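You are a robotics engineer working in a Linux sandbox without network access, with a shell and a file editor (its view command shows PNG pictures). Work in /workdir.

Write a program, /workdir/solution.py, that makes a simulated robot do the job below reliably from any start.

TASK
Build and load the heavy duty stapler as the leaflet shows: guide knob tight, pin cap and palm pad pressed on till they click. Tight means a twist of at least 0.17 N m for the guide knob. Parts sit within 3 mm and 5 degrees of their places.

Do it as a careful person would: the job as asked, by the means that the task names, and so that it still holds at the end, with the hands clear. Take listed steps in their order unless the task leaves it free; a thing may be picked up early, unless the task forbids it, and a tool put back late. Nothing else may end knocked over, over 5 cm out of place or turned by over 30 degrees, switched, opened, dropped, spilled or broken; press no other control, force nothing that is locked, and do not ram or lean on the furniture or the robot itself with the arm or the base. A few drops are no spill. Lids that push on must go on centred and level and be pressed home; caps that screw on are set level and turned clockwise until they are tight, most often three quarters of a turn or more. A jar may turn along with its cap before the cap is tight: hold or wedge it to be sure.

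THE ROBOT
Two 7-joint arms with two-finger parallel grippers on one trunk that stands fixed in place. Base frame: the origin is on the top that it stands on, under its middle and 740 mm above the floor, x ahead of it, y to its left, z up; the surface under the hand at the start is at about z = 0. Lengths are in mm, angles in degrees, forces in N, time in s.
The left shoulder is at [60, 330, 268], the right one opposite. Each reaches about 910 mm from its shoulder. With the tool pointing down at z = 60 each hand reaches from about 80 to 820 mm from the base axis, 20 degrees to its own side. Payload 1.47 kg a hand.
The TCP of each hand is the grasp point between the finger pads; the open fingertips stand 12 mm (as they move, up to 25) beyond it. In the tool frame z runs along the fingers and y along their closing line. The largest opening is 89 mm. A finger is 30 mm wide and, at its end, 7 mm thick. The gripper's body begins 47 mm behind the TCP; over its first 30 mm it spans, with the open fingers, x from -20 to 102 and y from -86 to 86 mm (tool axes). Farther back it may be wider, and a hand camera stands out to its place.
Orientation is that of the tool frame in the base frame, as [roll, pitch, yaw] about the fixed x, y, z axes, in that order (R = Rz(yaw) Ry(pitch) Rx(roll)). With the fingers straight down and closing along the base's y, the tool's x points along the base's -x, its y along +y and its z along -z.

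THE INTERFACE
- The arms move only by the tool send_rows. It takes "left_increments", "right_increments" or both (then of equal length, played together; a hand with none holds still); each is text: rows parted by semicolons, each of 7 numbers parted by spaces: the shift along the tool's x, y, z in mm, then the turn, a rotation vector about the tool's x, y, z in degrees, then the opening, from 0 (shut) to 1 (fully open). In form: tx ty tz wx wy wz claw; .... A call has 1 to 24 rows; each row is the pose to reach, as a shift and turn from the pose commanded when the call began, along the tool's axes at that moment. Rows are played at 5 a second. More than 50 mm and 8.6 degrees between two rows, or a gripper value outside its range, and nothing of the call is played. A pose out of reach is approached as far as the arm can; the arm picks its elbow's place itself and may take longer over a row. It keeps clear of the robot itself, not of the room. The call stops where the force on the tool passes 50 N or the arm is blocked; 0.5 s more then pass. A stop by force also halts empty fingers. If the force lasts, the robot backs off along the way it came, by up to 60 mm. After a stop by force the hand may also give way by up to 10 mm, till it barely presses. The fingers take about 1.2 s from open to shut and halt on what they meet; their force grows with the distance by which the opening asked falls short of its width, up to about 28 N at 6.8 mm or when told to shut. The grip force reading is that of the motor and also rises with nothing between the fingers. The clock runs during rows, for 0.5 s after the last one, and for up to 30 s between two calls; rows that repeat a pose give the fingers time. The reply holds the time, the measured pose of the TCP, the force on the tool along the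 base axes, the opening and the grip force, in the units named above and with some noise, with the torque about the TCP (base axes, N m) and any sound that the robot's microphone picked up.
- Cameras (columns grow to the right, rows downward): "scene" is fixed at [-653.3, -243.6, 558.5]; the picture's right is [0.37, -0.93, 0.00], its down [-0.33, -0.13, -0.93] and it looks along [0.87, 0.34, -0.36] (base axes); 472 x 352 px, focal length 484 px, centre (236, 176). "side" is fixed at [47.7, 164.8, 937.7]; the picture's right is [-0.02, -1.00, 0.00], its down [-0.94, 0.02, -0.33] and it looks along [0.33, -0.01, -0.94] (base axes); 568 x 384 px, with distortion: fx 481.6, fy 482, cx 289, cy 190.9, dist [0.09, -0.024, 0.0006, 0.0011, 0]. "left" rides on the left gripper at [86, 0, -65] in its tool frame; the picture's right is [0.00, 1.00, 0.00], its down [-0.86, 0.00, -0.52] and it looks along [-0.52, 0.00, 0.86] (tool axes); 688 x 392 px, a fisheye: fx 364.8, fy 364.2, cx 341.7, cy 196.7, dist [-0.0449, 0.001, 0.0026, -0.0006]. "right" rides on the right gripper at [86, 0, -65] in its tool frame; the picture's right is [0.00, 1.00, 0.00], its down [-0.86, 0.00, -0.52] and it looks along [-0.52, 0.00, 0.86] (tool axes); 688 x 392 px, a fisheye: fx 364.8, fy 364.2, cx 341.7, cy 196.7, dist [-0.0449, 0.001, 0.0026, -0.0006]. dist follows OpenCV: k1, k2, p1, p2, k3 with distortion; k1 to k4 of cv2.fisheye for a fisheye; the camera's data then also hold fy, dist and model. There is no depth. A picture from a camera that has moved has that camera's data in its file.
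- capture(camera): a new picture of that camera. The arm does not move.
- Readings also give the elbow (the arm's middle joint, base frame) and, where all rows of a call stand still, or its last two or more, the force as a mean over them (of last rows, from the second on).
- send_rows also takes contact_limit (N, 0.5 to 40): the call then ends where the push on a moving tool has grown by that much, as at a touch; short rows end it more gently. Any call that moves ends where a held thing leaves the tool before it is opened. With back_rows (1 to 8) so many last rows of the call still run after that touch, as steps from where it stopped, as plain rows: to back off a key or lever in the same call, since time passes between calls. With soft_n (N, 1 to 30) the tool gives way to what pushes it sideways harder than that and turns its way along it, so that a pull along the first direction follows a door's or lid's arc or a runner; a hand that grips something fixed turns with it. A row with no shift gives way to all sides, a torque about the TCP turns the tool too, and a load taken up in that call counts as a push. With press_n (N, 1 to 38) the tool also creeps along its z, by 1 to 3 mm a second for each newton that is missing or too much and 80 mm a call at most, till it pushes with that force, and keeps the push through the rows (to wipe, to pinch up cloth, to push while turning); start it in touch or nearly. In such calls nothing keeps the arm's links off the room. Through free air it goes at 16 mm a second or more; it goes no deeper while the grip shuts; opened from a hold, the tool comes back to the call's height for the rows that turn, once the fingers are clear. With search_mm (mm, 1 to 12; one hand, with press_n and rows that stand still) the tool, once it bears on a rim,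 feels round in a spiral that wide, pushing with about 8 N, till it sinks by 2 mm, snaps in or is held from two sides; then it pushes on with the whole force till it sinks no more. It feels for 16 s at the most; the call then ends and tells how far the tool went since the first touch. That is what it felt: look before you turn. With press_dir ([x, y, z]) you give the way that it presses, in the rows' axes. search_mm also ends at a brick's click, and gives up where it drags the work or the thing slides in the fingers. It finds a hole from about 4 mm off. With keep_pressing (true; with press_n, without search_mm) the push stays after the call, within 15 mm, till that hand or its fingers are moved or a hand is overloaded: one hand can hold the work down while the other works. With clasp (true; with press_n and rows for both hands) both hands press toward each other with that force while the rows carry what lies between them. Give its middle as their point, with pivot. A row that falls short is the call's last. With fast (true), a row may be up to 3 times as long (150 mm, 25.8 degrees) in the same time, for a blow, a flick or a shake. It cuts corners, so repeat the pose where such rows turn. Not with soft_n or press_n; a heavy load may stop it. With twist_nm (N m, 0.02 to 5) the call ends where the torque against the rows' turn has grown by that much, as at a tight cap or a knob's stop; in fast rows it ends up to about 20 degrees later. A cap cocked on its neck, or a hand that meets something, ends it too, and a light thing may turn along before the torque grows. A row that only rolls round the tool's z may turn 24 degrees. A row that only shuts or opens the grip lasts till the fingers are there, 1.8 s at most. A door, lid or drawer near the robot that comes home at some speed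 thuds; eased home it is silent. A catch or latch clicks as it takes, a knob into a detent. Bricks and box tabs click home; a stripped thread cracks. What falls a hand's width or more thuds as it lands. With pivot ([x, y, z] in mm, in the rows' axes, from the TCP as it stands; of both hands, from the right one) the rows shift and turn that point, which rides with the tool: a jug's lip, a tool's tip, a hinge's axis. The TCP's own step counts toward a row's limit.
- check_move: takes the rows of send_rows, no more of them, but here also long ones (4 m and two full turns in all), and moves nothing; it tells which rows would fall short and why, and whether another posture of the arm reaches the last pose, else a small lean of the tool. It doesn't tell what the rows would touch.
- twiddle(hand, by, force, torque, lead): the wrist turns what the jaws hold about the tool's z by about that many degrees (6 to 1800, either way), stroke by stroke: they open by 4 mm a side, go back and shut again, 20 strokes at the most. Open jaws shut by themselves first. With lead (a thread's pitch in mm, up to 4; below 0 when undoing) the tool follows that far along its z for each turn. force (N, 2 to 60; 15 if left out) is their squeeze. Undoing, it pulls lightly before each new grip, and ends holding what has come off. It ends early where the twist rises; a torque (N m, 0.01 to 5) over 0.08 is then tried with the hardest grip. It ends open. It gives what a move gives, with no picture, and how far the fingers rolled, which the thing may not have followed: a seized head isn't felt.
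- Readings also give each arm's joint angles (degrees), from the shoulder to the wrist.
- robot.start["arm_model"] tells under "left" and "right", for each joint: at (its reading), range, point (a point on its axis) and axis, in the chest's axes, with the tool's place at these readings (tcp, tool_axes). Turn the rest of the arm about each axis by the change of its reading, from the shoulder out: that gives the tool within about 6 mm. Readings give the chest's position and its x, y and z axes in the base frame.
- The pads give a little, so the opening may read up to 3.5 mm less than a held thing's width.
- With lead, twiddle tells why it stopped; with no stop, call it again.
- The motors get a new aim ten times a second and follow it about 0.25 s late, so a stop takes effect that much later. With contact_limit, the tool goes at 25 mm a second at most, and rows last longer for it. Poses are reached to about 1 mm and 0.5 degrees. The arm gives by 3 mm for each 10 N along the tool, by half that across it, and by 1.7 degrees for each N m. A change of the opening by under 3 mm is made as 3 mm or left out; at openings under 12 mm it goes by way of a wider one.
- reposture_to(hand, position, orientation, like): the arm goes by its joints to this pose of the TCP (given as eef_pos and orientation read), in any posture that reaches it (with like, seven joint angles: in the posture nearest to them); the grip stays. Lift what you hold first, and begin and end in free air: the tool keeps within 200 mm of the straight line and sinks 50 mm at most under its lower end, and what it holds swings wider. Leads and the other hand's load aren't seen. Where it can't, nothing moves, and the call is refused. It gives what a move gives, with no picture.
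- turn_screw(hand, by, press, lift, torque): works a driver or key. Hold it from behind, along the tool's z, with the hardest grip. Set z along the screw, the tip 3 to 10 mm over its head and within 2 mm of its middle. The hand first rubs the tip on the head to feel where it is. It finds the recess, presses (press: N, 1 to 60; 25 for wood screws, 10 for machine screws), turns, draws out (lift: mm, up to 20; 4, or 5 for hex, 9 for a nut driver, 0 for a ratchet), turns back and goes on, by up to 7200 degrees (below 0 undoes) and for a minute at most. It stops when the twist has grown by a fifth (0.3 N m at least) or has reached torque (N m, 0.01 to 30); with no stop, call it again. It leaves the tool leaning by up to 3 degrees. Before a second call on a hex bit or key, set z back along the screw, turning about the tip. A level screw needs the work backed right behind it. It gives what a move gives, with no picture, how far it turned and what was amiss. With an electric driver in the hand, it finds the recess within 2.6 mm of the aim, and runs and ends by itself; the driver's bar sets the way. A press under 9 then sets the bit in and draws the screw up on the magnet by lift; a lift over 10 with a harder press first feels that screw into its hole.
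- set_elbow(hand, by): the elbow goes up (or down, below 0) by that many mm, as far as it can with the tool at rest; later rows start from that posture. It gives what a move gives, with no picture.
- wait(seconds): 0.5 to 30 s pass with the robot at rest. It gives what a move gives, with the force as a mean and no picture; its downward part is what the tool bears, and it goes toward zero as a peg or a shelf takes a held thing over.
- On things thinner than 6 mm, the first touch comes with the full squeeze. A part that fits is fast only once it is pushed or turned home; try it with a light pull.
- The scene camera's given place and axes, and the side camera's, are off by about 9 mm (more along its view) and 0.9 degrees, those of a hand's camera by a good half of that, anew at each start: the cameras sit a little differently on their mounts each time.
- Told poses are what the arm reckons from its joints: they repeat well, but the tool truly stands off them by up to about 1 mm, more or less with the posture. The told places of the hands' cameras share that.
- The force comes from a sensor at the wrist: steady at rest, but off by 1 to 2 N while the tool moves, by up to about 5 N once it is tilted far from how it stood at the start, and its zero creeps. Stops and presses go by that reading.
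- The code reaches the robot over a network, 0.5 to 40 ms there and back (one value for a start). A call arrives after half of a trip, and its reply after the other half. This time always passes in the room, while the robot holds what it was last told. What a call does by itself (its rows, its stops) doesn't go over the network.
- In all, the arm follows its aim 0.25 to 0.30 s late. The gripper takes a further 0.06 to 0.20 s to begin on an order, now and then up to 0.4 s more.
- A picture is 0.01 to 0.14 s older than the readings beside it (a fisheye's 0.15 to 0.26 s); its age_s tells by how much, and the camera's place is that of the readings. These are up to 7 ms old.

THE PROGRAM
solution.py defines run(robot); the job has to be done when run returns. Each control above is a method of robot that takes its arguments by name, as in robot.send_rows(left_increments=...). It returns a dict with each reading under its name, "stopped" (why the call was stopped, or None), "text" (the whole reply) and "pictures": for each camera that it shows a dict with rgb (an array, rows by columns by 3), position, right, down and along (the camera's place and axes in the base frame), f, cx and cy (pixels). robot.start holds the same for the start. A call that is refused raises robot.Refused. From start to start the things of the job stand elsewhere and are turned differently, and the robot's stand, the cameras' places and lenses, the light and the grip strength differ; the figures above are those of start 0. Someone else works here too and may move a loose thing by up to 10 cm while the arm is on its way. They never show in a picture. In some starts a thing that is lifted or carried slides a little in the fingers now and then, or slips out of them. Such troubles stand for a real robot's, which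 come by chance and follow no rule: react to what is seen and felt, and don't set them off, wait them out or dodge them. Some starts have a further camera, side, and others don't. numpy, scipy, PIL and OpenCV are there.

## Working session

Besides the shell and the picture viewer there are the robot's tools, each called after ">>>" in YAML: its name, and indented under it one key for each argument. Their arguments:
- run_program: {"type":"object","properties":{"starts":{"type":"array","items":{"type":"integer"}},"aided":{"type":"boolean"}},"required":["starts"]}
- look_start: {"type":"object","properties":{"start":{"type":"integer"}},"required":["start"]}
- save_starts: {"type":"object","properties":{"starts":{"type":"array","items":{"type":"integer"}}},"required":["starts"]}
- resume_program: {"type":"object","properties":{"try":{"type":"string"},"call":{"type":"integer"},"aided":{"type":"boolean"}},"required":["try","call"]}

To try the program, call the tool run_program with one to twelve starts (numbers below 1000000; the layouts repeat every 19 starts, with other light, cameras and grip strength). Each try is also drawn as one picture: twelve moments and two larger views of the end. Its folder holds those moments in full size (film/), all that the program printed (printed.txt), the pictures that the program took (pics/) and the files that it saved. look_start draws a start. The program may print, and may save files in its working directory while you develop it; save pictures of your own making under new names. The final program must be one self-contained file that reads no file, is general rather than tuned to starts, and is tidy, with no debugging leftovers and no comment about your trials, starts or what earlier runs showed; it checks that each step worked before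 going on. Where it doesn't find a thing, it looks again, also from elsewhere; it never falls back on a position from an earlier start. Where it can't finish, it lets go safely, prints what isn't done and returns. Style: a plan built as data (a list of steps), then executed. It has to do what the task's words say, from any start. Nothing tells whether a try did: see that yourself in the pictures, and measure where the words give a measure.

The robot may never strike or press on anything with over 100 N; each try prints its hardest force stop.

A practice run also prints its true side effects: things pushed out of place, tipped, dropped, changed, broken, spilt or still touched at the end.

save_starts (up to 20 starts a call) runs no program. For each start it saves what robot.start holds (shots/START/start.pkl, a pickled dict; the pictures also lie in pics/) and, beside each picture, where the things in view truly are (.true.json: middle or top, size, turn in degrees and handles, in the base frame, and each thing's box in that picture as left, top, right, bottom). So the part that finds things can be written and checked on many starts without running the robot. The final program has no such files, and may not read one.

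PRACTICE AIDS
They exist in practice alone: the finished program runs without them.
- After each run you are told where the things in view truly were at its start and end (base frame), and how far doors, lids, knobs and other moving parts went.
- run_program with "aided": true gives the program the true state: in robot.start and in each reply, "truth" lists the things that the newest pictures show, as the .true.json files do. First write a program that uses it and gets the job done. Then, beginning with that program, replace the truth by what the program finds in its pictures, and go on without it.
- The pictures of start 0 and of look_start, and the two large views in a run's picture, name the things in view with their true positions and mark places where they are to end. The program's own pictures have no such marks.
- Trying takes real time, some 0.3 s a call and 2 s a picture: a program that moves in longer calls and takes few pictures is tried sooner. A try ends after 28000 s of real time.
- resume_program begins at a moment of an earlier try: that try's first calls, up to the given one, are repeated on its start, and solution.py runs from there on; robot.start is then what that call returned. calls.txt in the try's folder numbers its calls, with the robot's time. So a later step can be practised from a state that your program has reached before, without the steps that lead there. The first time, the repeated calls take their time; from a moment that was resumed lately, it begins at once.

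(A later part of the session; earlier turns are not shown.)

>>> run_program:
  starts: [3,6,7,8,9,11,12,13,14,15,17,18]
  aided: true

```text
start 3: the program ran to its end; ended at 2730 s after 1807 calls; force stops 0; side effects: none; picture: runs/031_start3/film.png
truly, at the start (base frame, mm): stapler base middle [354.0, 145.0, 42.0], turned -136.0 degrees; anvil middle [423.0, 489.0, 5.0], turned -147.0 degrees; paper guide middle [586.0, 300.0, 20.0], turned -55.0 degrees; return spring middle [504.0, 217.0, 26.0], turned -135.0 degrees; staple magazine middle [243.0, 51.0, 30.0], turned -135.0 degrees; copper staple strip middle [520.0, 380.0, 18.0], turned 123.0 degrees; copper staple strip middle [416.0, 197.0, 18.0], turned 104.0 degrees; sprung pusher middle [445.0, 283.0, 19.0], turned -135.0 degrees; stapler lever middle [196.0, 9.0, 48.0], turned -135.0 degrees; hinge pin middle [383.0, 333.0, 24.0], turned -45.0 degrees; guide knob middle [467.0, 180.0, 20.0], turned -135.0 degrees; pin cap middle [460.0, 367.0, 16.0], turned -174.0 degrees; palm pad middle [386.0, 263.0, 16.0], turned -135.0 degrees; stapler leaflet middle [499.0, -90.0, 133.0], turned -137.0 degrees; long parts board middle [223.0, 32.0, 13.0], turned -135.0 degrees; small parts board middle [460.0, 297.0, 13.0], turned -135.0 degrees
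truly, at the end (base frame, mm): stapler base middle [354.0, 145.0, 42.0], turned -136.0 degrees; anvil middle [269.0, 235.0, 23.0], turned -135.0 degrees; paper guide middle [301.0, 201.0, 23.0], turned -136.0 degrees; return spring middle [320.0, 182.0, 36.0], turned 171.0 degrees; staple magazine middle [355.0, 145.0, 64.0], turned -136.0 degrees; copper staple strip middle [287.0, 216.0, 67.0], turned 43.0 degrees; copper staple strip middle [319.0, 183.0, 67.0], turned 44.0 degrees; sprung pusher middle [359.0, 140.0, 67.0], turned -136.0 degrees; stapler lever middle [592.0, 480.0, 17.0], turned -4.0 degrees; hinge pin middle [383.0, 333.0, 24.0], turned -45.0 degrees; guide knob middle [300.0, 201.0, 35.0], turned -165.0 degrees; pin cap middle [460.0, 367.0, 16.0], turned -174.0 degrees; palm pad middle [387.0, 264.0, 16.0], turned -136.0 degrees; small parts board middle [460.0, 297.0, 13.0], turned -135.0 degrees
#1538 lever: the left hand was stopped: stopped in row 3 (left hand): the arm was blocked; the commanded pose is now the measured one
#1540 lever: the left hand was stopped: stopped in row 2 (left hand): the arm was blocked (hand on something outside); the commanded pose is now the measured one
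#1799 lever: the left hand was stopped: stopped in row 14 (left hand): the arm was blocked (hand on something outside); the commanded pose is now the measured one
#1807 FAILED lever
#1807 t2730 pics 284 real 6151 cpu 632

start 6: the program ran to its end; ended at 3266 s after 2080 calls; force stops 1, the hardest at 52 N; side effects: none; picture: runs/031_start6/film.png
truly, at the start (base frame, mm): stapler base middle [341.0, 141.0, 42.0], turned -132.0 degrees; anvil middle [528.0, 453.0, 5.0], turned -57.0 degrees; paper guide middle [533.0, 238.0, 19.0], turned -54.0 degrees; return spring middle [454.0, 337.0, 26.0], turned 13.0 degrees; staple magazine middle [243.0, 51.0, 30.0], turned -135.0 degrees; copper staple strip middle [497.0, 371.0, 18.0], turned 47.0 degrees; copper staple strip middle [486.0, 308.0, 18.0], turned -14.0 degrees; sprung pusher middle [445.0, 283.0, 19.0], turned -135.0 degrees; stapler lever middle [196.0, 9.0, 48.0], turned -135.0 degrees; hinge pin middle [383.0, 333.0, 24.0], turned -45.0 degrees; guide knob middle [461.0, 148.0, 20.0], turned 160.0 degrees; pin cap middle [448.0, 233.0, 16.0], turned 102.0 degrees; palm pad middle [386.0, 263.0, 16.0], turned -135.0 degrees; stapler leaflet middle [535.0, -45.0, 133.0], turned -131.0 degrees; small parts board middle [460.0, 297.0, 13.0], turned -135.0 degrees; long parts board middle [223.0, 32.0, 13.0], turned -135.0 degrees
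truly, at the end (base frame, mm): stapler base middle [340.0, 141.0, 42.0], turned -132.0 degrees; anvil middle [249.0, 224.0, 23.0], turned -132.0 degrees; paper guide middle [283.0, 193.0, 23.0], turned -132.0 degrees; return spring middle [303.0, 175.0, 36.0], turned -20.0 degrees; staple magazine middle [341.0, 140.0, 64.0], turned -132.0 degrees; copper staple strip middle [268.0, 205.0, 67.0], turned 48.0 degrees; copper staple strip middle [302.0, 175.0, 67.0], turned -132.0 degrees; sprung pusher middle [346.0, 135.0, 67.0], turned -132.0 degrees; stapler lever middle [592.0, 482.0, 17.0], turned -4.0 degrees; hinge pin middle [383.0, 333.0, 24.0], turned -45.0 degrees; guide knob middle [283.0, 193.0, 35.0], turned 122.0 degrees; pin cap middle [448.0, 233.0, 16.0], turned 102.0 degrees; palm pad middle [416.0, 260.0, 16.0], turned -134.0 degrees; small parts board middle [460.0, 297.0, 13.0], turned -135.0 degrees
#1286 lever: the left hand was stopped: stopped in row 17 (left hand): the arm was blocked (hand on something outside); the commanded pose is now the measured one
#1806 lever: the left hand was stopped: stopped in row 24 (left hand): the force on the tool passed its limit at 52 N (the readings are from after the stop); the commanded pose is now the measured one
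#2072 lever: the left hand was stopped: stopped in row 14 (left hand): the arm was blocked (hand on something outside); the commanded pose is now the measured one
#2080 FAILED lever
#2080 t3266 pics 327 real 7239 cpu 764

start 7: the program ran to its end; ended at 4274 s after 2805 calls; force stops 0; side effects: pressed on wall near with the arm or base; picture: runs/031_start7/film.png
truly, at the start (base frame, mm): stapler base middle [339.0, 119.0, 42.0], turned -137.0 degrees; anvil middle [464.0, 462.0, 10.0], turned -167.0 degrees; paper guide middle [537.0, 253.0, 23.0], turned 147.0 degrees; return spring middle [355.0, 229.0, 18.0], turned 127.0 degrees; staple magazine middle [243.0, 51.0, 30.0], turned -135.0 degrees; copper staple strip middle [600.0, 293.0, 18.0], turned -169.0 degrees; copper staple strip middle [463.0, 339.0, 18.0], turned -60.0 degrees; sprung pusher middle [545.0, 371.0, 16.0], turned -19.0 degrees; stapler lever middle [196.0, 9.0, 48.0], turned -135.0 degrees; hinge pin middle [383.0, 333.0, 24.0], turned -45.0 degrees; guide knob middle [417.0, 178.0, 12.0], turned -140.0 degrees; pin cap middle [485.0, 228.0, 16.0], turned -20.0 degrees; palm pad middle [414.0, 293.0, 16.0], turned 81.0 degrees; stapler leaflet middle [551.0, -35.0, 133.0], turned -133.0 degrees; long parts board middle [223.0, 32.0, 13.0], turned -135.0 degrees; small parts board middle [460.0, 297.0, 13.0], turned -135.0 degrees
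truly, at the end (base frame, mm): stapler base middle [339.0, 119.0, 42.0], turned -137.0 degrees; anvil middle [255.0, 210.0, 23.0], turned -137.0 degrees; paper guide middle [286.0, 176.0, 23.0], turned -137.0 degrees; return spring middle [305.0, 157.0, 36.0], turned 79.0 degrees; staple magazine middle [340.0, 120.0, 64.0], turned -137.0 degrees; copper staple strip middle [273.0, 192.0, 67.0], turned -138.0 degrees; copper staple strip middle [304.0, 159.0, 67.0], turned -138.0 degrees; sprung pusher middle [503.0, 234.0, 14.0], turned 1.0 degrees; stapler lever middle [635.0, 474.0, 17.0], turned 85.0 degrees; hinge pin middle [375.0, 318.0, 24.0], turned -48.0 degrees; guide knob middle [286.0, 176.0, 35.0], turned -162.0 degrees; pin cap middle [467.0, 206.0, 16.0], turned -23.0 degrees; palm pad middle [404.0, 277.0, 16.0], turned 78.0 degrees; small parts board middle [449.0, 278.0, 13.0], turned -138.0 degrees
#340 anvil: it slipped out of the fingers
#1421 pusher: the left hand was stopped: stopped in row 1 (left hand): the held thing left the tool; the commanded pose is now the measured one
#1665 pusher: the fingers met something
#1764 pusher: the fingers met something
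#1766 FAILED pusher
#2195 lever: it slipped out of the fingers
#2473 lever: it slipped out of the fingers
#2800 lever: the left hand was stopped: stopped in row 4 (left hand): the arm was blocked (hand on something outside); the commanded pose is now the measured one
#2802 FAILED lever
#2802 t4274 pics 507 real 9162 cpu 1056

start 8: the program ran to its end; ended at 2877 s after 1934 calls; force stops 0; side effects: none; picture: runs/031_start8/film.png
truly, at the start (base frame, mm): stapler base middle [359.0, 142.0, 42.0], turned -138.0 degrees; anvil middle [377.0, 496.0, 5.0], turned 100.0 degrees; paper guide middle [548.0, 284.0, 23.0], turned 32.0 degrees; return spring middle [587.0, 212.0, 9.0], turned -136.0 degrees; staple magazine middle [243.0, 51.0, 30.0], turned -135.0 degrees; copper staple strip middle [451.0, 372.0, 18.0], turned -177.0 degrees; copper staple strip middle [482.0, 320.0, 18.0], turned -135.0 degrees; sprung pusher middle [445.0, 283.0, 19.0], turned -135.0 degrees; stapler lever middle [196.0, 9.0, 48.0], turned -135.0 degrees; hinge pin middle [383.0, 333.0, 24.0], turned -45.0 degrees; guide knob middle [496.0, 154.0, 11.0], turned 34.0 degrees; pin cap middle [424.0, 222.0, 16.0], turned -135.0 degrees; palm pad middle [529.0, 390.0, 13.0], turned 134.0 degrees; stapler leaflet middle [537.0, -61.0, 133.0], turned -133.0 degrees; small parts board middle [460.0, 297.0, 13.0], turned -135.0 degrees; long parts board middle [223.0, 32.0, 13.0], turned -135.0 degrees
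truly, at the end (base frame, mm): stapler base middle [359.0, 141.0, 42.0], turned -138.0 degrees; anvil middle [276.0, 233.0, 23.0], turned -138.0 degrees; paper guide middle [307.0, 199.0, 23.0], turned -137.0 degrees; return spring middle [587.0, 212.0, 9.0], turned -136.0 degrees; staple magazine middle [359.0, 142.0, 60.0], turned -138.0 degrees; copper staple strip middle [451.0, 372.0, 18.0], turned -177.0 degrees; copper staple strip middle [482.0, 320.0, 18.0], turned -135.0 degrees; sprung pusher middle [445.0, 283.0, 19.0], turned -135.0 degrees; stapler lever middle [196.0, 9.0, 48.0], turned -135.0 degrees; hinge pin middle [383.0, 333.0, 24.0], turned -45.0 degrees; guide knob middle [306.0, 199.0, 35.0], turned 3.0 degrees; pin cap middle [424.0, 222.0, 16.0], turned -135.0 degrees; palm pad middle [525.0, 389.0, 14.0], turned 141.0 degrees; long parts board middle [223.0, 32.0, 13.0], turned -135.0 degrees; small parts board middle [459.0, 297.0, 13.0], turned -135.0 degrees; stapler leaflet middle [537.0, -61.0, 133.0], turned -133.0 degrees
#787 return spring: it is no longer where it was
#1037 return spring: it is no longer where it was
#1126 return spring: it is no longer where it was
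#1304 return spring: it is no longer where it was
#1306 FAILED return spring
#1559 magazine: it is no longer where it was
#1728 magazine: it is not seen in its place
#1932 magazine: it is not seen in its place
#1934 FAILED magazine
#1934 t2877 pics 354 real 6544 cpu 760

start 9: the program ran to its end; ended at 3174 s after 2135 calls; force stops 0; side effects: none; picture: runs/031_start9/film.png
truly, at the start (base frame, mm): stapler base middle [333.0, 136.0, 42.0], turned -131.0 degrees; anvil middle [444.0, 500.0, 5.0], turned 27.0 degrees; paper guide middle [576.0, 285.0, 23.0], turned -81.0 degrees; return spring middle [549.0, 188.0, 9.0], turned 46.0 degrees; staple magazine middle [253.0, 52.0, 30.0], turned -133.0 degrees; copper staple strip middle [510.0, 368.0, 18.0], turned 126.0 degrees; copper staple strip middle [482.0, 320.0, 18.0], turned -135.0 degrees; sprung pusher middle [445.0, 283.0, 19.0], turned -135.0 degrees; stapler lever middle [208.0, 8.0, 48.0], turned -133.0 degrees; hinge pin middle [383.0, 333.0, 24.0], turned -45.0 degrees; guide knob middle [467.0, 180.0, 20.0], turned -135.0 degrees; pin cap middle [436.0, 214.0, 16.0], turned -99.0 degrees; palm pad middle [376.0, 238.0, 16.0], turned 166.0 degrees; stapler leaflet middle [566.0, -17.0, 133.0], turned -139.0 degrees; small parts board middle [460.0, 297.0, 13.0], turned -135.0 degrees; long parts board middle [233.0, 32.0, 13.0], turned -133.0 degrees
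truly, at the end (base frame, mm): stapler base middle [333.0, 136.0, 42.0], turned -131.0 degrees; anvil middle [240.0, 218.0, 23.0], turned 49.0 degrees; paper guide middle [275.0, 187.0, 23.0], turned -130.0 degrees; return spring middle [549.0, 188.0, 9.0], turned 46.0 degrees; staple magazine middle [333.0, 136.0, 60.0], turned -131.0 degrees; copper staple strip middle [510.0, 368.0, 18.0], turned 126.0 degrees; copper staple strip middle [482.0, 320.0, 18.0], turned -135.0 degrees; sprung pusher middle [445.0, 283.0, 19.0], turned -135.0 degrees; stapler lever middle [208.0, 8.0, 48.0], turned -133.0 degrees; hinge pin middle [383.0, 333.0, 24.0], turned -45.0 degrees; guide knob middle [275.0, 187.0, 35.0], turned -154.0 degrees; pin cap middle [436.0, 214.0, 16.0], turned -99.0 degrees; palm pad middle [376.0, 238.0, 16.0], turned 166.0 degrees; long parts board middle [233.0, 32.0, 13.0], turned -133.0 degrees; small parts board middle [460.0, 297.0, 13.0], turned -135.0 degrees; stapler leaflet middle [566.0, -17.0, 133.0], turned -139.0 degrees
#877 return spring: it is no longer where it was
#1032 return spring: it is no longer where it was
#1136 return spring: it is no longer where it was
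#1240 return spring: it is no longer where it was
#1242 FAILED return spring
#1652 magazine: it is not seen in its place
#1892 magazine: it is not seen in its place
#2133 magazine: it is not seen in its place
#2135 FAILED magazine
#2135 t3174 pics 343 real 7069 cpu 878

start 11: the program ran to its end; ended at 2911 s after 2095 calls; force stops 0; side effects: none; picture: runs/031_start11/film.png
truly, at the start (base frame, mm): stapler base middle [355.0, 145.0, 42.0], turned -138.0 degrees; anvil middle [521.0, 461.0, 5.0], turned -65.0 degrees; paper guide middle [557.0, 270.0, 23.0], turned -135.0 degrees; return spring middle [530.0, 166.0, 9.0], turned 48.0 degrees; staple magazine middle [243.0, 51.0, 30.0], turned -135.0 degrees; copper staple strip middle [515.0, 382.0, 18.0], turned 35.0 degrees; copper staple strip middle [482.0, 320.0, 18.0], turned -135.0 degrees; sprung pusher middle [445.0, 283.0, 19.0], turned -135.0 degrees; stapler lever middle [196.0, 9.0, 48.0], turned -135.0 degrees; hinge pin middle [383.0, 333.0, 24.0], turned -45.0 degrees; guide knob middle [436.0, 156.0, 11.0], turned 143.0 degrees; pin cap middle [424.0, 222.0, 16.0], turned -135.0 degrees; palm pad middle [386.0, 263.0, 16.0], turned -135.0 degrees; stapler leaflet middle [620.0, 21.0, 133.0], turned -133.0 degrees; long parts board middle [223.0, 32.0, 13.0], turned -135.0 degrees; small parts board middle [460.0, 297.0, 13.0], turned -135.0 degrees
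truly, at the end (base frame, mm): stapler base middle [355.0, 145.0, 42.0], turned -138.0 degrees; anvil middle [272.0, 236.0, 23.0], turned 43.0 degrees; paper guide middle [302.0, 202.0, 23.0], turned -138.0 degrees; return spring middle [530.0, 166.0, 9.0], turned 48.0 degrees; staple magazine middle [638.0, 439.0, 11.0], turned -80.0 degrees; copper staple strip middle [515.0, 382.0, 18.0], turned 35.0 degrees; copper staple strip middle [482.0, 320.0, 18.0], turned -135.0 degrees; sprung pusher middle [446.0, 283.0, 19.0], turned -135.0 degrees; stapler lever middle [196.0, 9.0, 48.0], turned -135.0 degrees; hinge pin middle [383.0, 333.0, 24.0], turned -45.0 degrees; guide knob middle [302.0, 202.0, 35.0], turned 73.0 degrees; pin cap middle [424.0, 222.0, 16.0], turned -135.0 degrees; palm pad middle [386.0, 263.0, 16.0], turned -135.0 degrees; small parts board middle [460.0, 297.0, 13.0], turned -135.0 degrees; stapler leaflet middle [620.0, 21.0, 133.0], turned -133.0 degrees
#203 guide knob: it slipped out of the fingers
#761 return spring: it is not to be seen
#995 return spring: it is no longer where it was
#1176 return spring: it is no longer where it was
#1426 return spring: it is no longer where it was
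#1428 FAILED return spring
#1692 magazine: the left hand was stopped: stopped in row 18 (left hand): the arm was blocked (hand on something outside); the commanded pose is now the measured one
#1878 magazine: it slipped out of the fingers
#2086 magazine: the left hand was stopped: stopped in row 19 (left hand): the arm was blocked; the commanded pose is now the measured one
#2094 FAILED magazine
#2094 t2911 pics 379 real 6648 cpu 717

start 12: the program ran to its end; ended at 1008 s after 725 calls; force stops 8, the hardest at 64 N; side effects: none; picture: runs/031_start12/film.png
truly, at the start (base frame, mm): stapler base middle [307.0, 98.0, 42.0], turned -140.0 degrees; anvil middle [467.0, 452.0, 5.0], turned -161.0 degrees; paper guide middle [542.0, 266.0, 21.0], turned -164.0 degrees; return spring middle [469.0, 182.0, 26.0], turned -135.0 degrees; staple magazine middle [208.0, 16.0, 30.0], turned -135.0 degrees; copper staple strip middle [462.0, 124.0, 10.0], turned -48.0 degrees; copper staple strip middle [448.0, 348.0, 18.0], turned 117.0 degrees; sprung pusher middle [410.0, 247.0, 19.0], turned -135.0 degrees; stapler lever middle [161.0, -27.0, 48.0], turned -135.0 degrees; hinge pin middle [348.0, 298.0, 24.0], turned -45.0 degrees; guide knob middle [431.0, 144.0, 20.0], turned -135.0 degrees; pin cap middle [389.0, 187.0, 16.0], turned -135.0 degrees; palm pad middle [327.0, 200.0, 13.0], turned 135.0 degrees; stapler leaflet middle [490.0, -107.0, 133.0], turned -137.0 degrees; small parts board middle [424.0, 262.0, 13.0], turned -135.0 degrees; long parts board middle [187.0, -4.0, 13.0], turned -135.0 degrees
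truly, at the end (base frame, mm): stapler base middle [306.0, 98.0, 42.0], turned -139.0 degrees; anvil middle [226.0, 193.0, 23.0], turned -139.0 degrees; paper guide middle [256.0, 157.0, 23.0], turned -140.0 degrees; return spring middle [272.0, 137.0, 36.0], turned -163.0 degrees; staple magazine middle [638.0, 440.0, 14.0], turned -90.0 degrees; copper staple strip middle [462.0, 124.0, 10.0], turned -48.0 degrees; copper staple strip middle [448.0, 348.0, 18.0], turned 117.0 degrees; sprung pusher middle [410.0, 247.0, 19.0], turned -135.0 degrees; stapler lever middle [161.0, -27.0, 48.0], turned -135.0 degrees; hinge pin middle [348.0, 298.0, 24.0], turned -45.0 degrees; guide knob middle [256.0, 158.0, 35.0], turned -138.0 degrees; pin cap middle [389.0, 187.0, 16.0], turned -135.0 degrees; palm pad middle [327.0, 200.0, 13.0], turned 135.0 degrees; small parts board middle [424.0, 262.0, 13.0], turned -135.0 degrees
#636 magazine: the left hand was stopped: stopped in row 3 (left hand): the force on the tool passed its limit at 50 N (the readings are from after the stop); the commanded pose is now the measured one
#665 magazine: the left hand was stopped: stopped in row 4 (left hand): the force on the tool passed its limit at 60 N (the readings are from after the stop); the commanded pose is now the measured one
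#694 magazine: the left hand was stopped: stopped in row 3 (left hand): the force on the tool passed its limit at 61 N (the readings are from after the stop); the commanded pose is now the measured one
#723 magazine: the left hand was stopped: stopped in row 3 (left hand): the force on the tool passed its limit at 57 N (the readings are from after the stop); the commanded pose is now the measured one
#725 FAILED magazine
#725 t1008 pics 78 real 2780 cpu 134

start 13: the program ran to its end; ended at 3248 s after 2225 calls; force stops 0; side effects: none; picture: runs/031_start13/film.png
truly, at the start (base frame, mm): stapler base middle [363.0, 147.0, 42.0], turned -133.0 degrees; anvil middle [511.0, 461.0, 5.0], turned -1.0 degrees; paper guide middle [606.0, 273.0, 13.0], turned 84.0 degrees; return spring middle [548.0, 187.0, 9.0], turned 45.0 degrees; staple magazine middle [243.0, 51.0, 30.0], turned -135.0 degrees; copper staple strip middle [486.0, 356.0, 18.0], turned -136.0 degrees; copper staple strip middle [515.0, 262.0, 18.0], turned -132.0 degrees; sprung pusher middle [445.0, 283.0, 19.0], turned -135.0 degrees; stapler lever middle [196.0, 9.0, 48.0], turned -135.0 degrees; hinge pin middle [383.0, 333.0, 24.0], turned -45.0 degrees; guide knob middle [467.0, 180.0, 20.0], turned -135.0 degrees; pin cap middle [424.0, 222.0, 16.0], turned -135.0 degrees; palm pad middle [386.0, 263.0, 16.0], turned -135.0 degrees; stapler leaflet middle [556.0, -25.0, 133.0], turned -135.0 degrees; small parts board middle [460.0, 297.0, 13.0], turned -135.0 degrees; long parts board middle [223.0, 32.0, 13.0], turned -135.0 degrees
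truly, at the end (base frame, mm): stapler base middle [362.0, 147.0, 42.0], turned -133.0 degrees; anvil middle [272.0, 232.0, 23.0], turned 47.0 degrees; paper guide middle [305.0, 200.0, 23.0], turned -131.0 degrees; return spring middle [548.0, 187.0, 9.0], turned 45.0 degrees; staple magazine middle [362.0, 147.0, 60.0], turned -133.0 degrees; copper staple strip middle [486.0, 356.0, 18.0], turned -136.0 degrees; copper staple strip middle [515.0, 262.0, 18.0], turned -132.0 degrees; sprung pusher middle [445.0, 283.0, 19.0], turned -135.0 degrees; stapler lever middle [196.0, 9.0, 48.0], turned -135.0 degrees; hinge pin middle [383.0, 333.0, 24.0], turned -45.0 degrees; guide knob middle [305.0, 200.0, 35.0], turned -159.0 degrees; pin cap middle [424.0, 222.0, 16.0], turned -135.0 degrees; palm pad middle [386.0, 263.0, 16.0], turned -135.0 degrees; long parts board middle [223.0, 32.0, 13.0], turned -135.0 degrees; small parts board middle [460.0, 297.0, 13.0], turned -135.0 degrees; stapler leaflet middle [556.0, -25.0, 133.0], turned -135.0 degrees
#683 return spring: it is not to be seen
#865 return spring: it is not to be seen
#1052 return spring: it is not to be seen
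#1412 return spring: it is no longer where it was
#1414 FAILED return spring
#1505 magazine: it is not seen in its place
#1738 magazine: it is not seen in its place
#1980 magazine: it is not seen in its place
#2221 magazine: it is not seen in its place
#2223 FAILED magazine
#2223 t3248 pics 378 real 7095 cpu 681

start 14: the program ran to its end; ended at 5445 s after 3646 calls; force stops 0; side effects: none; picture: runs/031_start14/film.png
truly, at the start (base frame, mm): stapler base middle [340.0, 146.0, 42.0], turned -128.0 degrees; anvil middle [479.0, 414.0, 13.0], turned 152.0 degrees; paper guide middle [588.0, 293.0, 20.0], turned -96.0 degrees; return spring middle [534.0, 158.0, 9.0], turned 45.0 degrees; staple magazine middle [243.0, 51.0, 30.0], turned -135.0 degrees; copper staple strip middle [519.0, 372.0, 18.0], turned 119.0 degrees; copper staple strip middle [482.0, 320.0, 18.0], turned -135.0 degrees; sprung pusher middle [445.0, 283.0, 19.0], turned -135.0 degrees; stapler lever middle [196.0, 9.0, 48.0], turned -135.0 degrees; hinge pin middle [383.0, 333.0, 24.0], turned -45.0 degrees; guide knob middle [440.0, 152.0, 11.0], turned -78.0 degrees; pin cap middle [408.0, 213.0, 16.0], turned -1.0 degrees; palm pad middle [386.0, 263.0, 16.0], turned -135.0 degrees; stapler leaflet middle [591.0, -7.0, 133.0], turned -136.0 degrees; long parts board middle [223.0, 32.0, 13.0], turned -135.0 degrees; small parts board middle [460.0, 297.0, 13.0], turned -135.0 degrees
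truly, at the end (base frame, mm): stapler base middle [340.0, 146.0, 42.0], turned -128.0 degrees; anvil middle [243.0, 223.0, 23.0], turned -128.0 degrees; paper guide middle [279.0, 194.0, 23.0], turned -128.0 degrees; return spring middle [534.0, 158.0, 9.0], turned 45.0 degrees; staple magazine middle [341.0, 145.0, 55.0], turned -128.0 degrees; copper staple strip middle [519.0, 371.0, 18.0], turned 118.0 degrees; copper staple strip middle [483.0, 320.0, 18.0], turned -135.0 degrees; sprung pusher middle [346.0, 145.0, 62.0], turned -134.0 degrees; stapler lever middle [196.0, 9.0, 48.0], turned -135.0 degrees; hinge pin middle [383.0, 333.0, 24.0], turned -45.0 degrees; guide knob middle [269.0, 382.0, 12.0], turned -106.0 degrees; pin cap middle [408.0, 213.0, 16.0], turned -1.0 degrees; palm pad middle [396.0, 254.0, 16.0], turned -138.0 degrees; small parts board middle [460.0, 297.0, 13.0], turned -135.0 degrees; long parts board middle [223.0, 32.0, 13.0], turned -135.0 degrees; stapler leaflet middle [591.0, -7.0, 133.0], turned -136.0 degrees
#574 guide knob: it is not to be seen
#923 guide knob: it does not stay the right way up
#1168 guide knob: it does not stay the right way up
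#1170 FAILED guide knob
#1292 return spring: it is no longer where it was
#1388 return spring: it is no longer where it was
#1483 return spring: it is no longer where it was
#1575 return spring: it is no longer where it was
#1577 FAILED return spring
#1666 magazine: it is not seen in its place
#1983 front strip: there is nothing for it to rest on
#2106 front strip: there is nothing for it to rest on
#2229 front strip: there is nothing for it to rest on
#2349 front strip: there is nothing for it to rest on
#2358 FAILED front strip
#2388 rear strip: there is nothing for it to rest on
#2519 rear strip: there is nothing for it to rest on
#2650 rear strip: there is nothing for it to rest on
#2778 rear strip: there is nothing for it to rest on
#2786 FAILED rear strip
#2902 pusher: the magazine has left its place
#3086 magazine: it is not seen in its place
#3271 magazine: it is not seen in its place
#3456 magazine: it is not seen in its place
#3644 magazine: it is not seen in its place
#3646 FAILED magazine
#3646 t5445 pics 639 real 11915 cpu 1540

start 15: the program ran to its end; ended at 679 s after 464 calls; force stops 0; side effects: none; picture: runs/031_start15/film.png
truly, at the start (base frame, mm): stapler base middle [343.0, 135.0, 42.0], turned -133.0 degrees; anvil middle [437.0, 514.0, 5.0], turned -47.0 degrees; paper guide middle [626.0, 265.0, 14.0], turned 50.0 degrees; return spring middle [546.0, 179.0, 9.0], turned 42.0 degrees; staple magazine middle [243.0, 51.0, 30.0], turned -135.0 degrees; copper staple strip middle [521.0, 381.0, 18.0], turned 6.0 degrees; copper staple strip middle [518.0, 280.0, 18.0], turned 120.0 degrees; sprung pusher middle [445.0, 283.0, 19.0], turned -135.0 degrees; stapler lever middle [196.0, 9.0, 48.0], turned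 -135.0 degrees; hinge pin middle [383.0, 333.0, 24.0], turned -45.0 degrees; guide knob middle [467.0, 180.0, 20.0], turned -135.0 degrees; pin cap middle [481.0, 222.0, 16.0], turned -93.0 degrees; palm pad middle [409.0, 204.0, 16.0], turned 179.0 degrees; stapler leaflet middle [577.0, -4.0, 133.0], turned -134.0 degrees; long parts board middle [223.0, 32.0, 13.0], turned -135.0 degrees; small parts board middle [460.0, 297.0, 13.0], turned -135.0 degrees
truly, at the end (base frame, mm): stapler base middle [343.0, 135.0, 42.0], turned -133.0 degrees; anvil middle [253.0, 220.0, 23.0], turned 47.0 degrees; paper guide middle [698.0, 360.0, 12.0], turned 1.0 degrees; return spring middle [546.0, 179.0, 9.0], turned 42.0 degrees; staple magazine middle [243.0, 51.0, 30.0], turned -135.0 degrees; copper staple strip middle [521.0, 381.0, 18.0], turned 6.0 degrees; copper staple strip middle [518.0, 280.0, 18.0], turned 120.0 degrees; sprung pusher middle [445.0, 283.0, 19.0], turned -135.0 degrees; stapler lever middle [196.0, 9.0, 48.0], turned -135.0 degrees; hinge pin middle [383.0, 333.0, 24.0], turned -45.0 degrees; guide knob middle [467.0, 180.0, 20.0], turned -135.0 degrees; pin cap middle [481.0, 222.0, 16.0], turned -93.0 degrees; palm pad middle [409.0, 204.0, 16.0], turned 179.0 degrees; small parts board middle [460.0, 297.0, 13.0], turned -135.0 degrees; stapler leaflet middle [577.0, -4.0, 133.0], turned -134.0 degrees
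#185 paper guide: the left hand was stopped: stopped in row 14 (left hand): the arm was blocked (hand on something outside); the commanded pose is now the measured one
#321 paper guide: the left hand was stopped: stopped in row 13 (left hand): the arm was blocked (hand on something outside); the commanded pose is now the measured one
#457 paper guide: the left hand was stopped: stopped in row 15 (left hand): the arm was blocked (hand on something outside); the commanded pose is now the measured one
#458 paper guide: it does not come free
#462 paper guide: the left hand was stopped: stopped in row 3 (left hand): the arm was blocked (hand on something outside); the commanded pose is now the measured one
#464 FAILED paper guide
#464 t679 pics 79 real 1867 cpu 144

start 17: the program ran to its end; ended at 3875 s after 2671 calls; force stops 0; side effects: none; picture: runs/031_start17/film.png
truly, at the start (base frame, mm): stapler base middle [361.0, 145.0, 42.0], turned -134.0 degrees; anvil middle [453.0, 503.0, 5.0], turned 94.0 degrees; paper guide middle [577.0, 299.0, 22.0], turned -98.0 degrees; return spring middle [530.0, 337.0, 26.0], turned 142.0 degrees; staple magazine middle [243.0, 51.0, 30.0], turned -135.0 degrees; copper staple strip middle [483.0, 394.0, 18.0], turned -13.0 degrees; copper staple strip middle [482.0, 320.0, 18.0], turned -135.0 degrees; sprung pusher middle [445.0, 283.0, 19.0], turned -135.0 degrees; stapler lever middle [196.0, 9.0, 48.0], turned -135.0 degrees; hinge pin middle [383.0, 333.0, 24.0], turned -45.0 degrees; guide knob middle [419.0, 203.0, 20.0], turned -83.0 degrees; pin cap middle [520.0, 181.0, 12.0], turned 58.0 degrees; palm pad middle [386.0, 263.0, 16.0], turned -135.0 degrees; small parts board middle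 [460.0, 297.0, 13.0], turned -135.0 degrees; stapler leaflet middle [521.0, -73.0, 133.0], turned -133.0 degrees; long parts board middle [223.0, 32.0, 13.0], turned -135.0 degrees
truly, at the end (base frame, mm): stapler base middle [361.0, 145.0, 42.0], turned -134.0 degrees; anvil middle [272.0, 231.0, 23.0], turned -134.0 degrees; paper guide middle [305.0, 199.0, 23.0], turned -133.0 degrees; return spring middle [325.0, 181.0, 36.0], turned 128.0 degrees; staple magazine middle [361.0, 146.0, 64.0], turned -134.0 degrees; copper staple strip middle [323.0, 182.0, 67.0], turned -133.0 degrees; copper staple strip middle [290.0, 213.0, 67.0], turned -134.0 degrees; sprung pusher middle [365.0, 141.0, 67.0], turned -134.0 degrees; stapler lever middle [359.0, 147.0, 89.0], turned -133.0 degrees; hinge pin middle [445.0, 62.0, 68.0], turned -44.0 degrees; guide knob middle [269.0, 382.0, 12.0], turned -22.0 degrees; pin cap middle [468.0, 87.0, 68.0], turned 136.0 degrees; palm pad middle [275.0, 227.0, 121.0], turned -128.0 degrees; small parts board middle [460.0, 297.0, 13.0], turned -135.0 degrees; long parts board middle [223.0, 32.0, 13.0], turned -135.0 degrees; stapler leaflet middle [521.0, -73.0, 133.0], turned -133.0 degrees
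#768 guide knob: it does not stay the right way up
#1021 guide knob: it does not stay the right way up
#1265 guide knob: it does not stay the right way up
#1267 FAILED guide knob
#1872 rear strip: the left hand was stopped: stopped in row 19 (left hand): the arm was blocked (hand on something outside); the commanded pose is now the measured one
#1873 rear strip: it does not come free
#2333 hinge pin: it catches 54 mm short
#2668 ALL DONE
#2668 t3875 pics 436 real 8298 cpu 658

start 18: the program ran to its end; ended at 3549 s after 2434 calls; force stops 0; side effects: none; picture: runs/031_start18/film.png
truly, at the start (base frame, mm): stapler base middle [337.0, 143.0, 42.0], turned -136.0 degrees; anvil middle [433.0, 495.0, 5.0], turned -95.0 degrees; paper guide middle [565.0, 304.0, 23.0], turned -108.0 degrees; return spring middle [530.0, 361.0, 26.0], turned 106.0 degrees; staple magazine middle [247.0, 52.0, 30.0], turned -136.0 degrees; copper staple strip middle [467.0, 370.0, 18.0], turned 130.0 degrees; copper staple strip middle [482.0, 320.0, 18.0], turned -135.0 degrees; sprung pusher middle [493.0, 243.0, 19.0], turned -20.0 degrees; stapler lever middle [199.0, 10.0, 48.0], turned -136.0 degrees; hinge pin middle [383.0, 333.0, 24.0], turned -45.0 degrees; guide knob middle [514.0, 115.0, 11.0], turned -115.0 degrees; pin cap middle [409.0, 218.0, 16.0], turned -33.0 degrees; palm pad middle [386.0, 263.0, 16.0], turned -135.0 degrees; stapler leaflet middle [565.0, -13.0, 133.0], turned -138.0 degrees; small parts board middle [460.0, 297.0, 13.0], turned -135.0 degrees; long parts board middle [226.0, 33.0, 13.0], turned -136.0 degrees
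truly, at the end (base frame, mm): stapler base middle [337.0, 143.0, 42.0], turned -136.0 degrees; anvil middle [251.0, 231.0, 23.0], turned -136.0 degrees; paper guide middle [284.0, 198.0, 23.0], turned -136.0 degrees; return spring middle [302.0, 180.0, 36.0], turned 67.0 degrees; staple magazine middle [337.0, 143.0, 64.0], turned -136.0 degrees; copper staple strip middle [300.0, 180.0, 67.0], turned 44.0 degrees; copper staple strip middle [269.0, 213.0, 67.0], turned -136.0 degrees; sprung pusher middle [341.0, 138.0, 67.0], turned -136.0 degrees; stapler lever middle [286.0, 108.0, 17.0], turned 35.0 degrees; hinge pin middle [383.0, 333.0, 24.0], turned -45.0 degrees; guide knob middle [283.0, 199.0, 35.0], turned 52.0 degrees; pin cap middle [409.0, 218.0, 16.0], turned -32.0 degrees; palm pad middle [386.0, 264.0, 16.0], turned -135.0 degrees; long parts board middle [225.0, 32.0, 13.0], turned -136.0 degrees; small parts board middle [460.0, 297.0, 13.0], turned -135.0 degrees; stapler leaflet middle [565.0, -13.0, 133.0], turned -138.0 degrees
#582 guide knob: it is no longer where it was
#2004 lever: there is no room to take it
#2218 lever: there is no room to take it
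#2432 lever: there is no room to take it
#2434 FAILED lever
#2434 t3549 pics 383 real 7781 cpu 777
```

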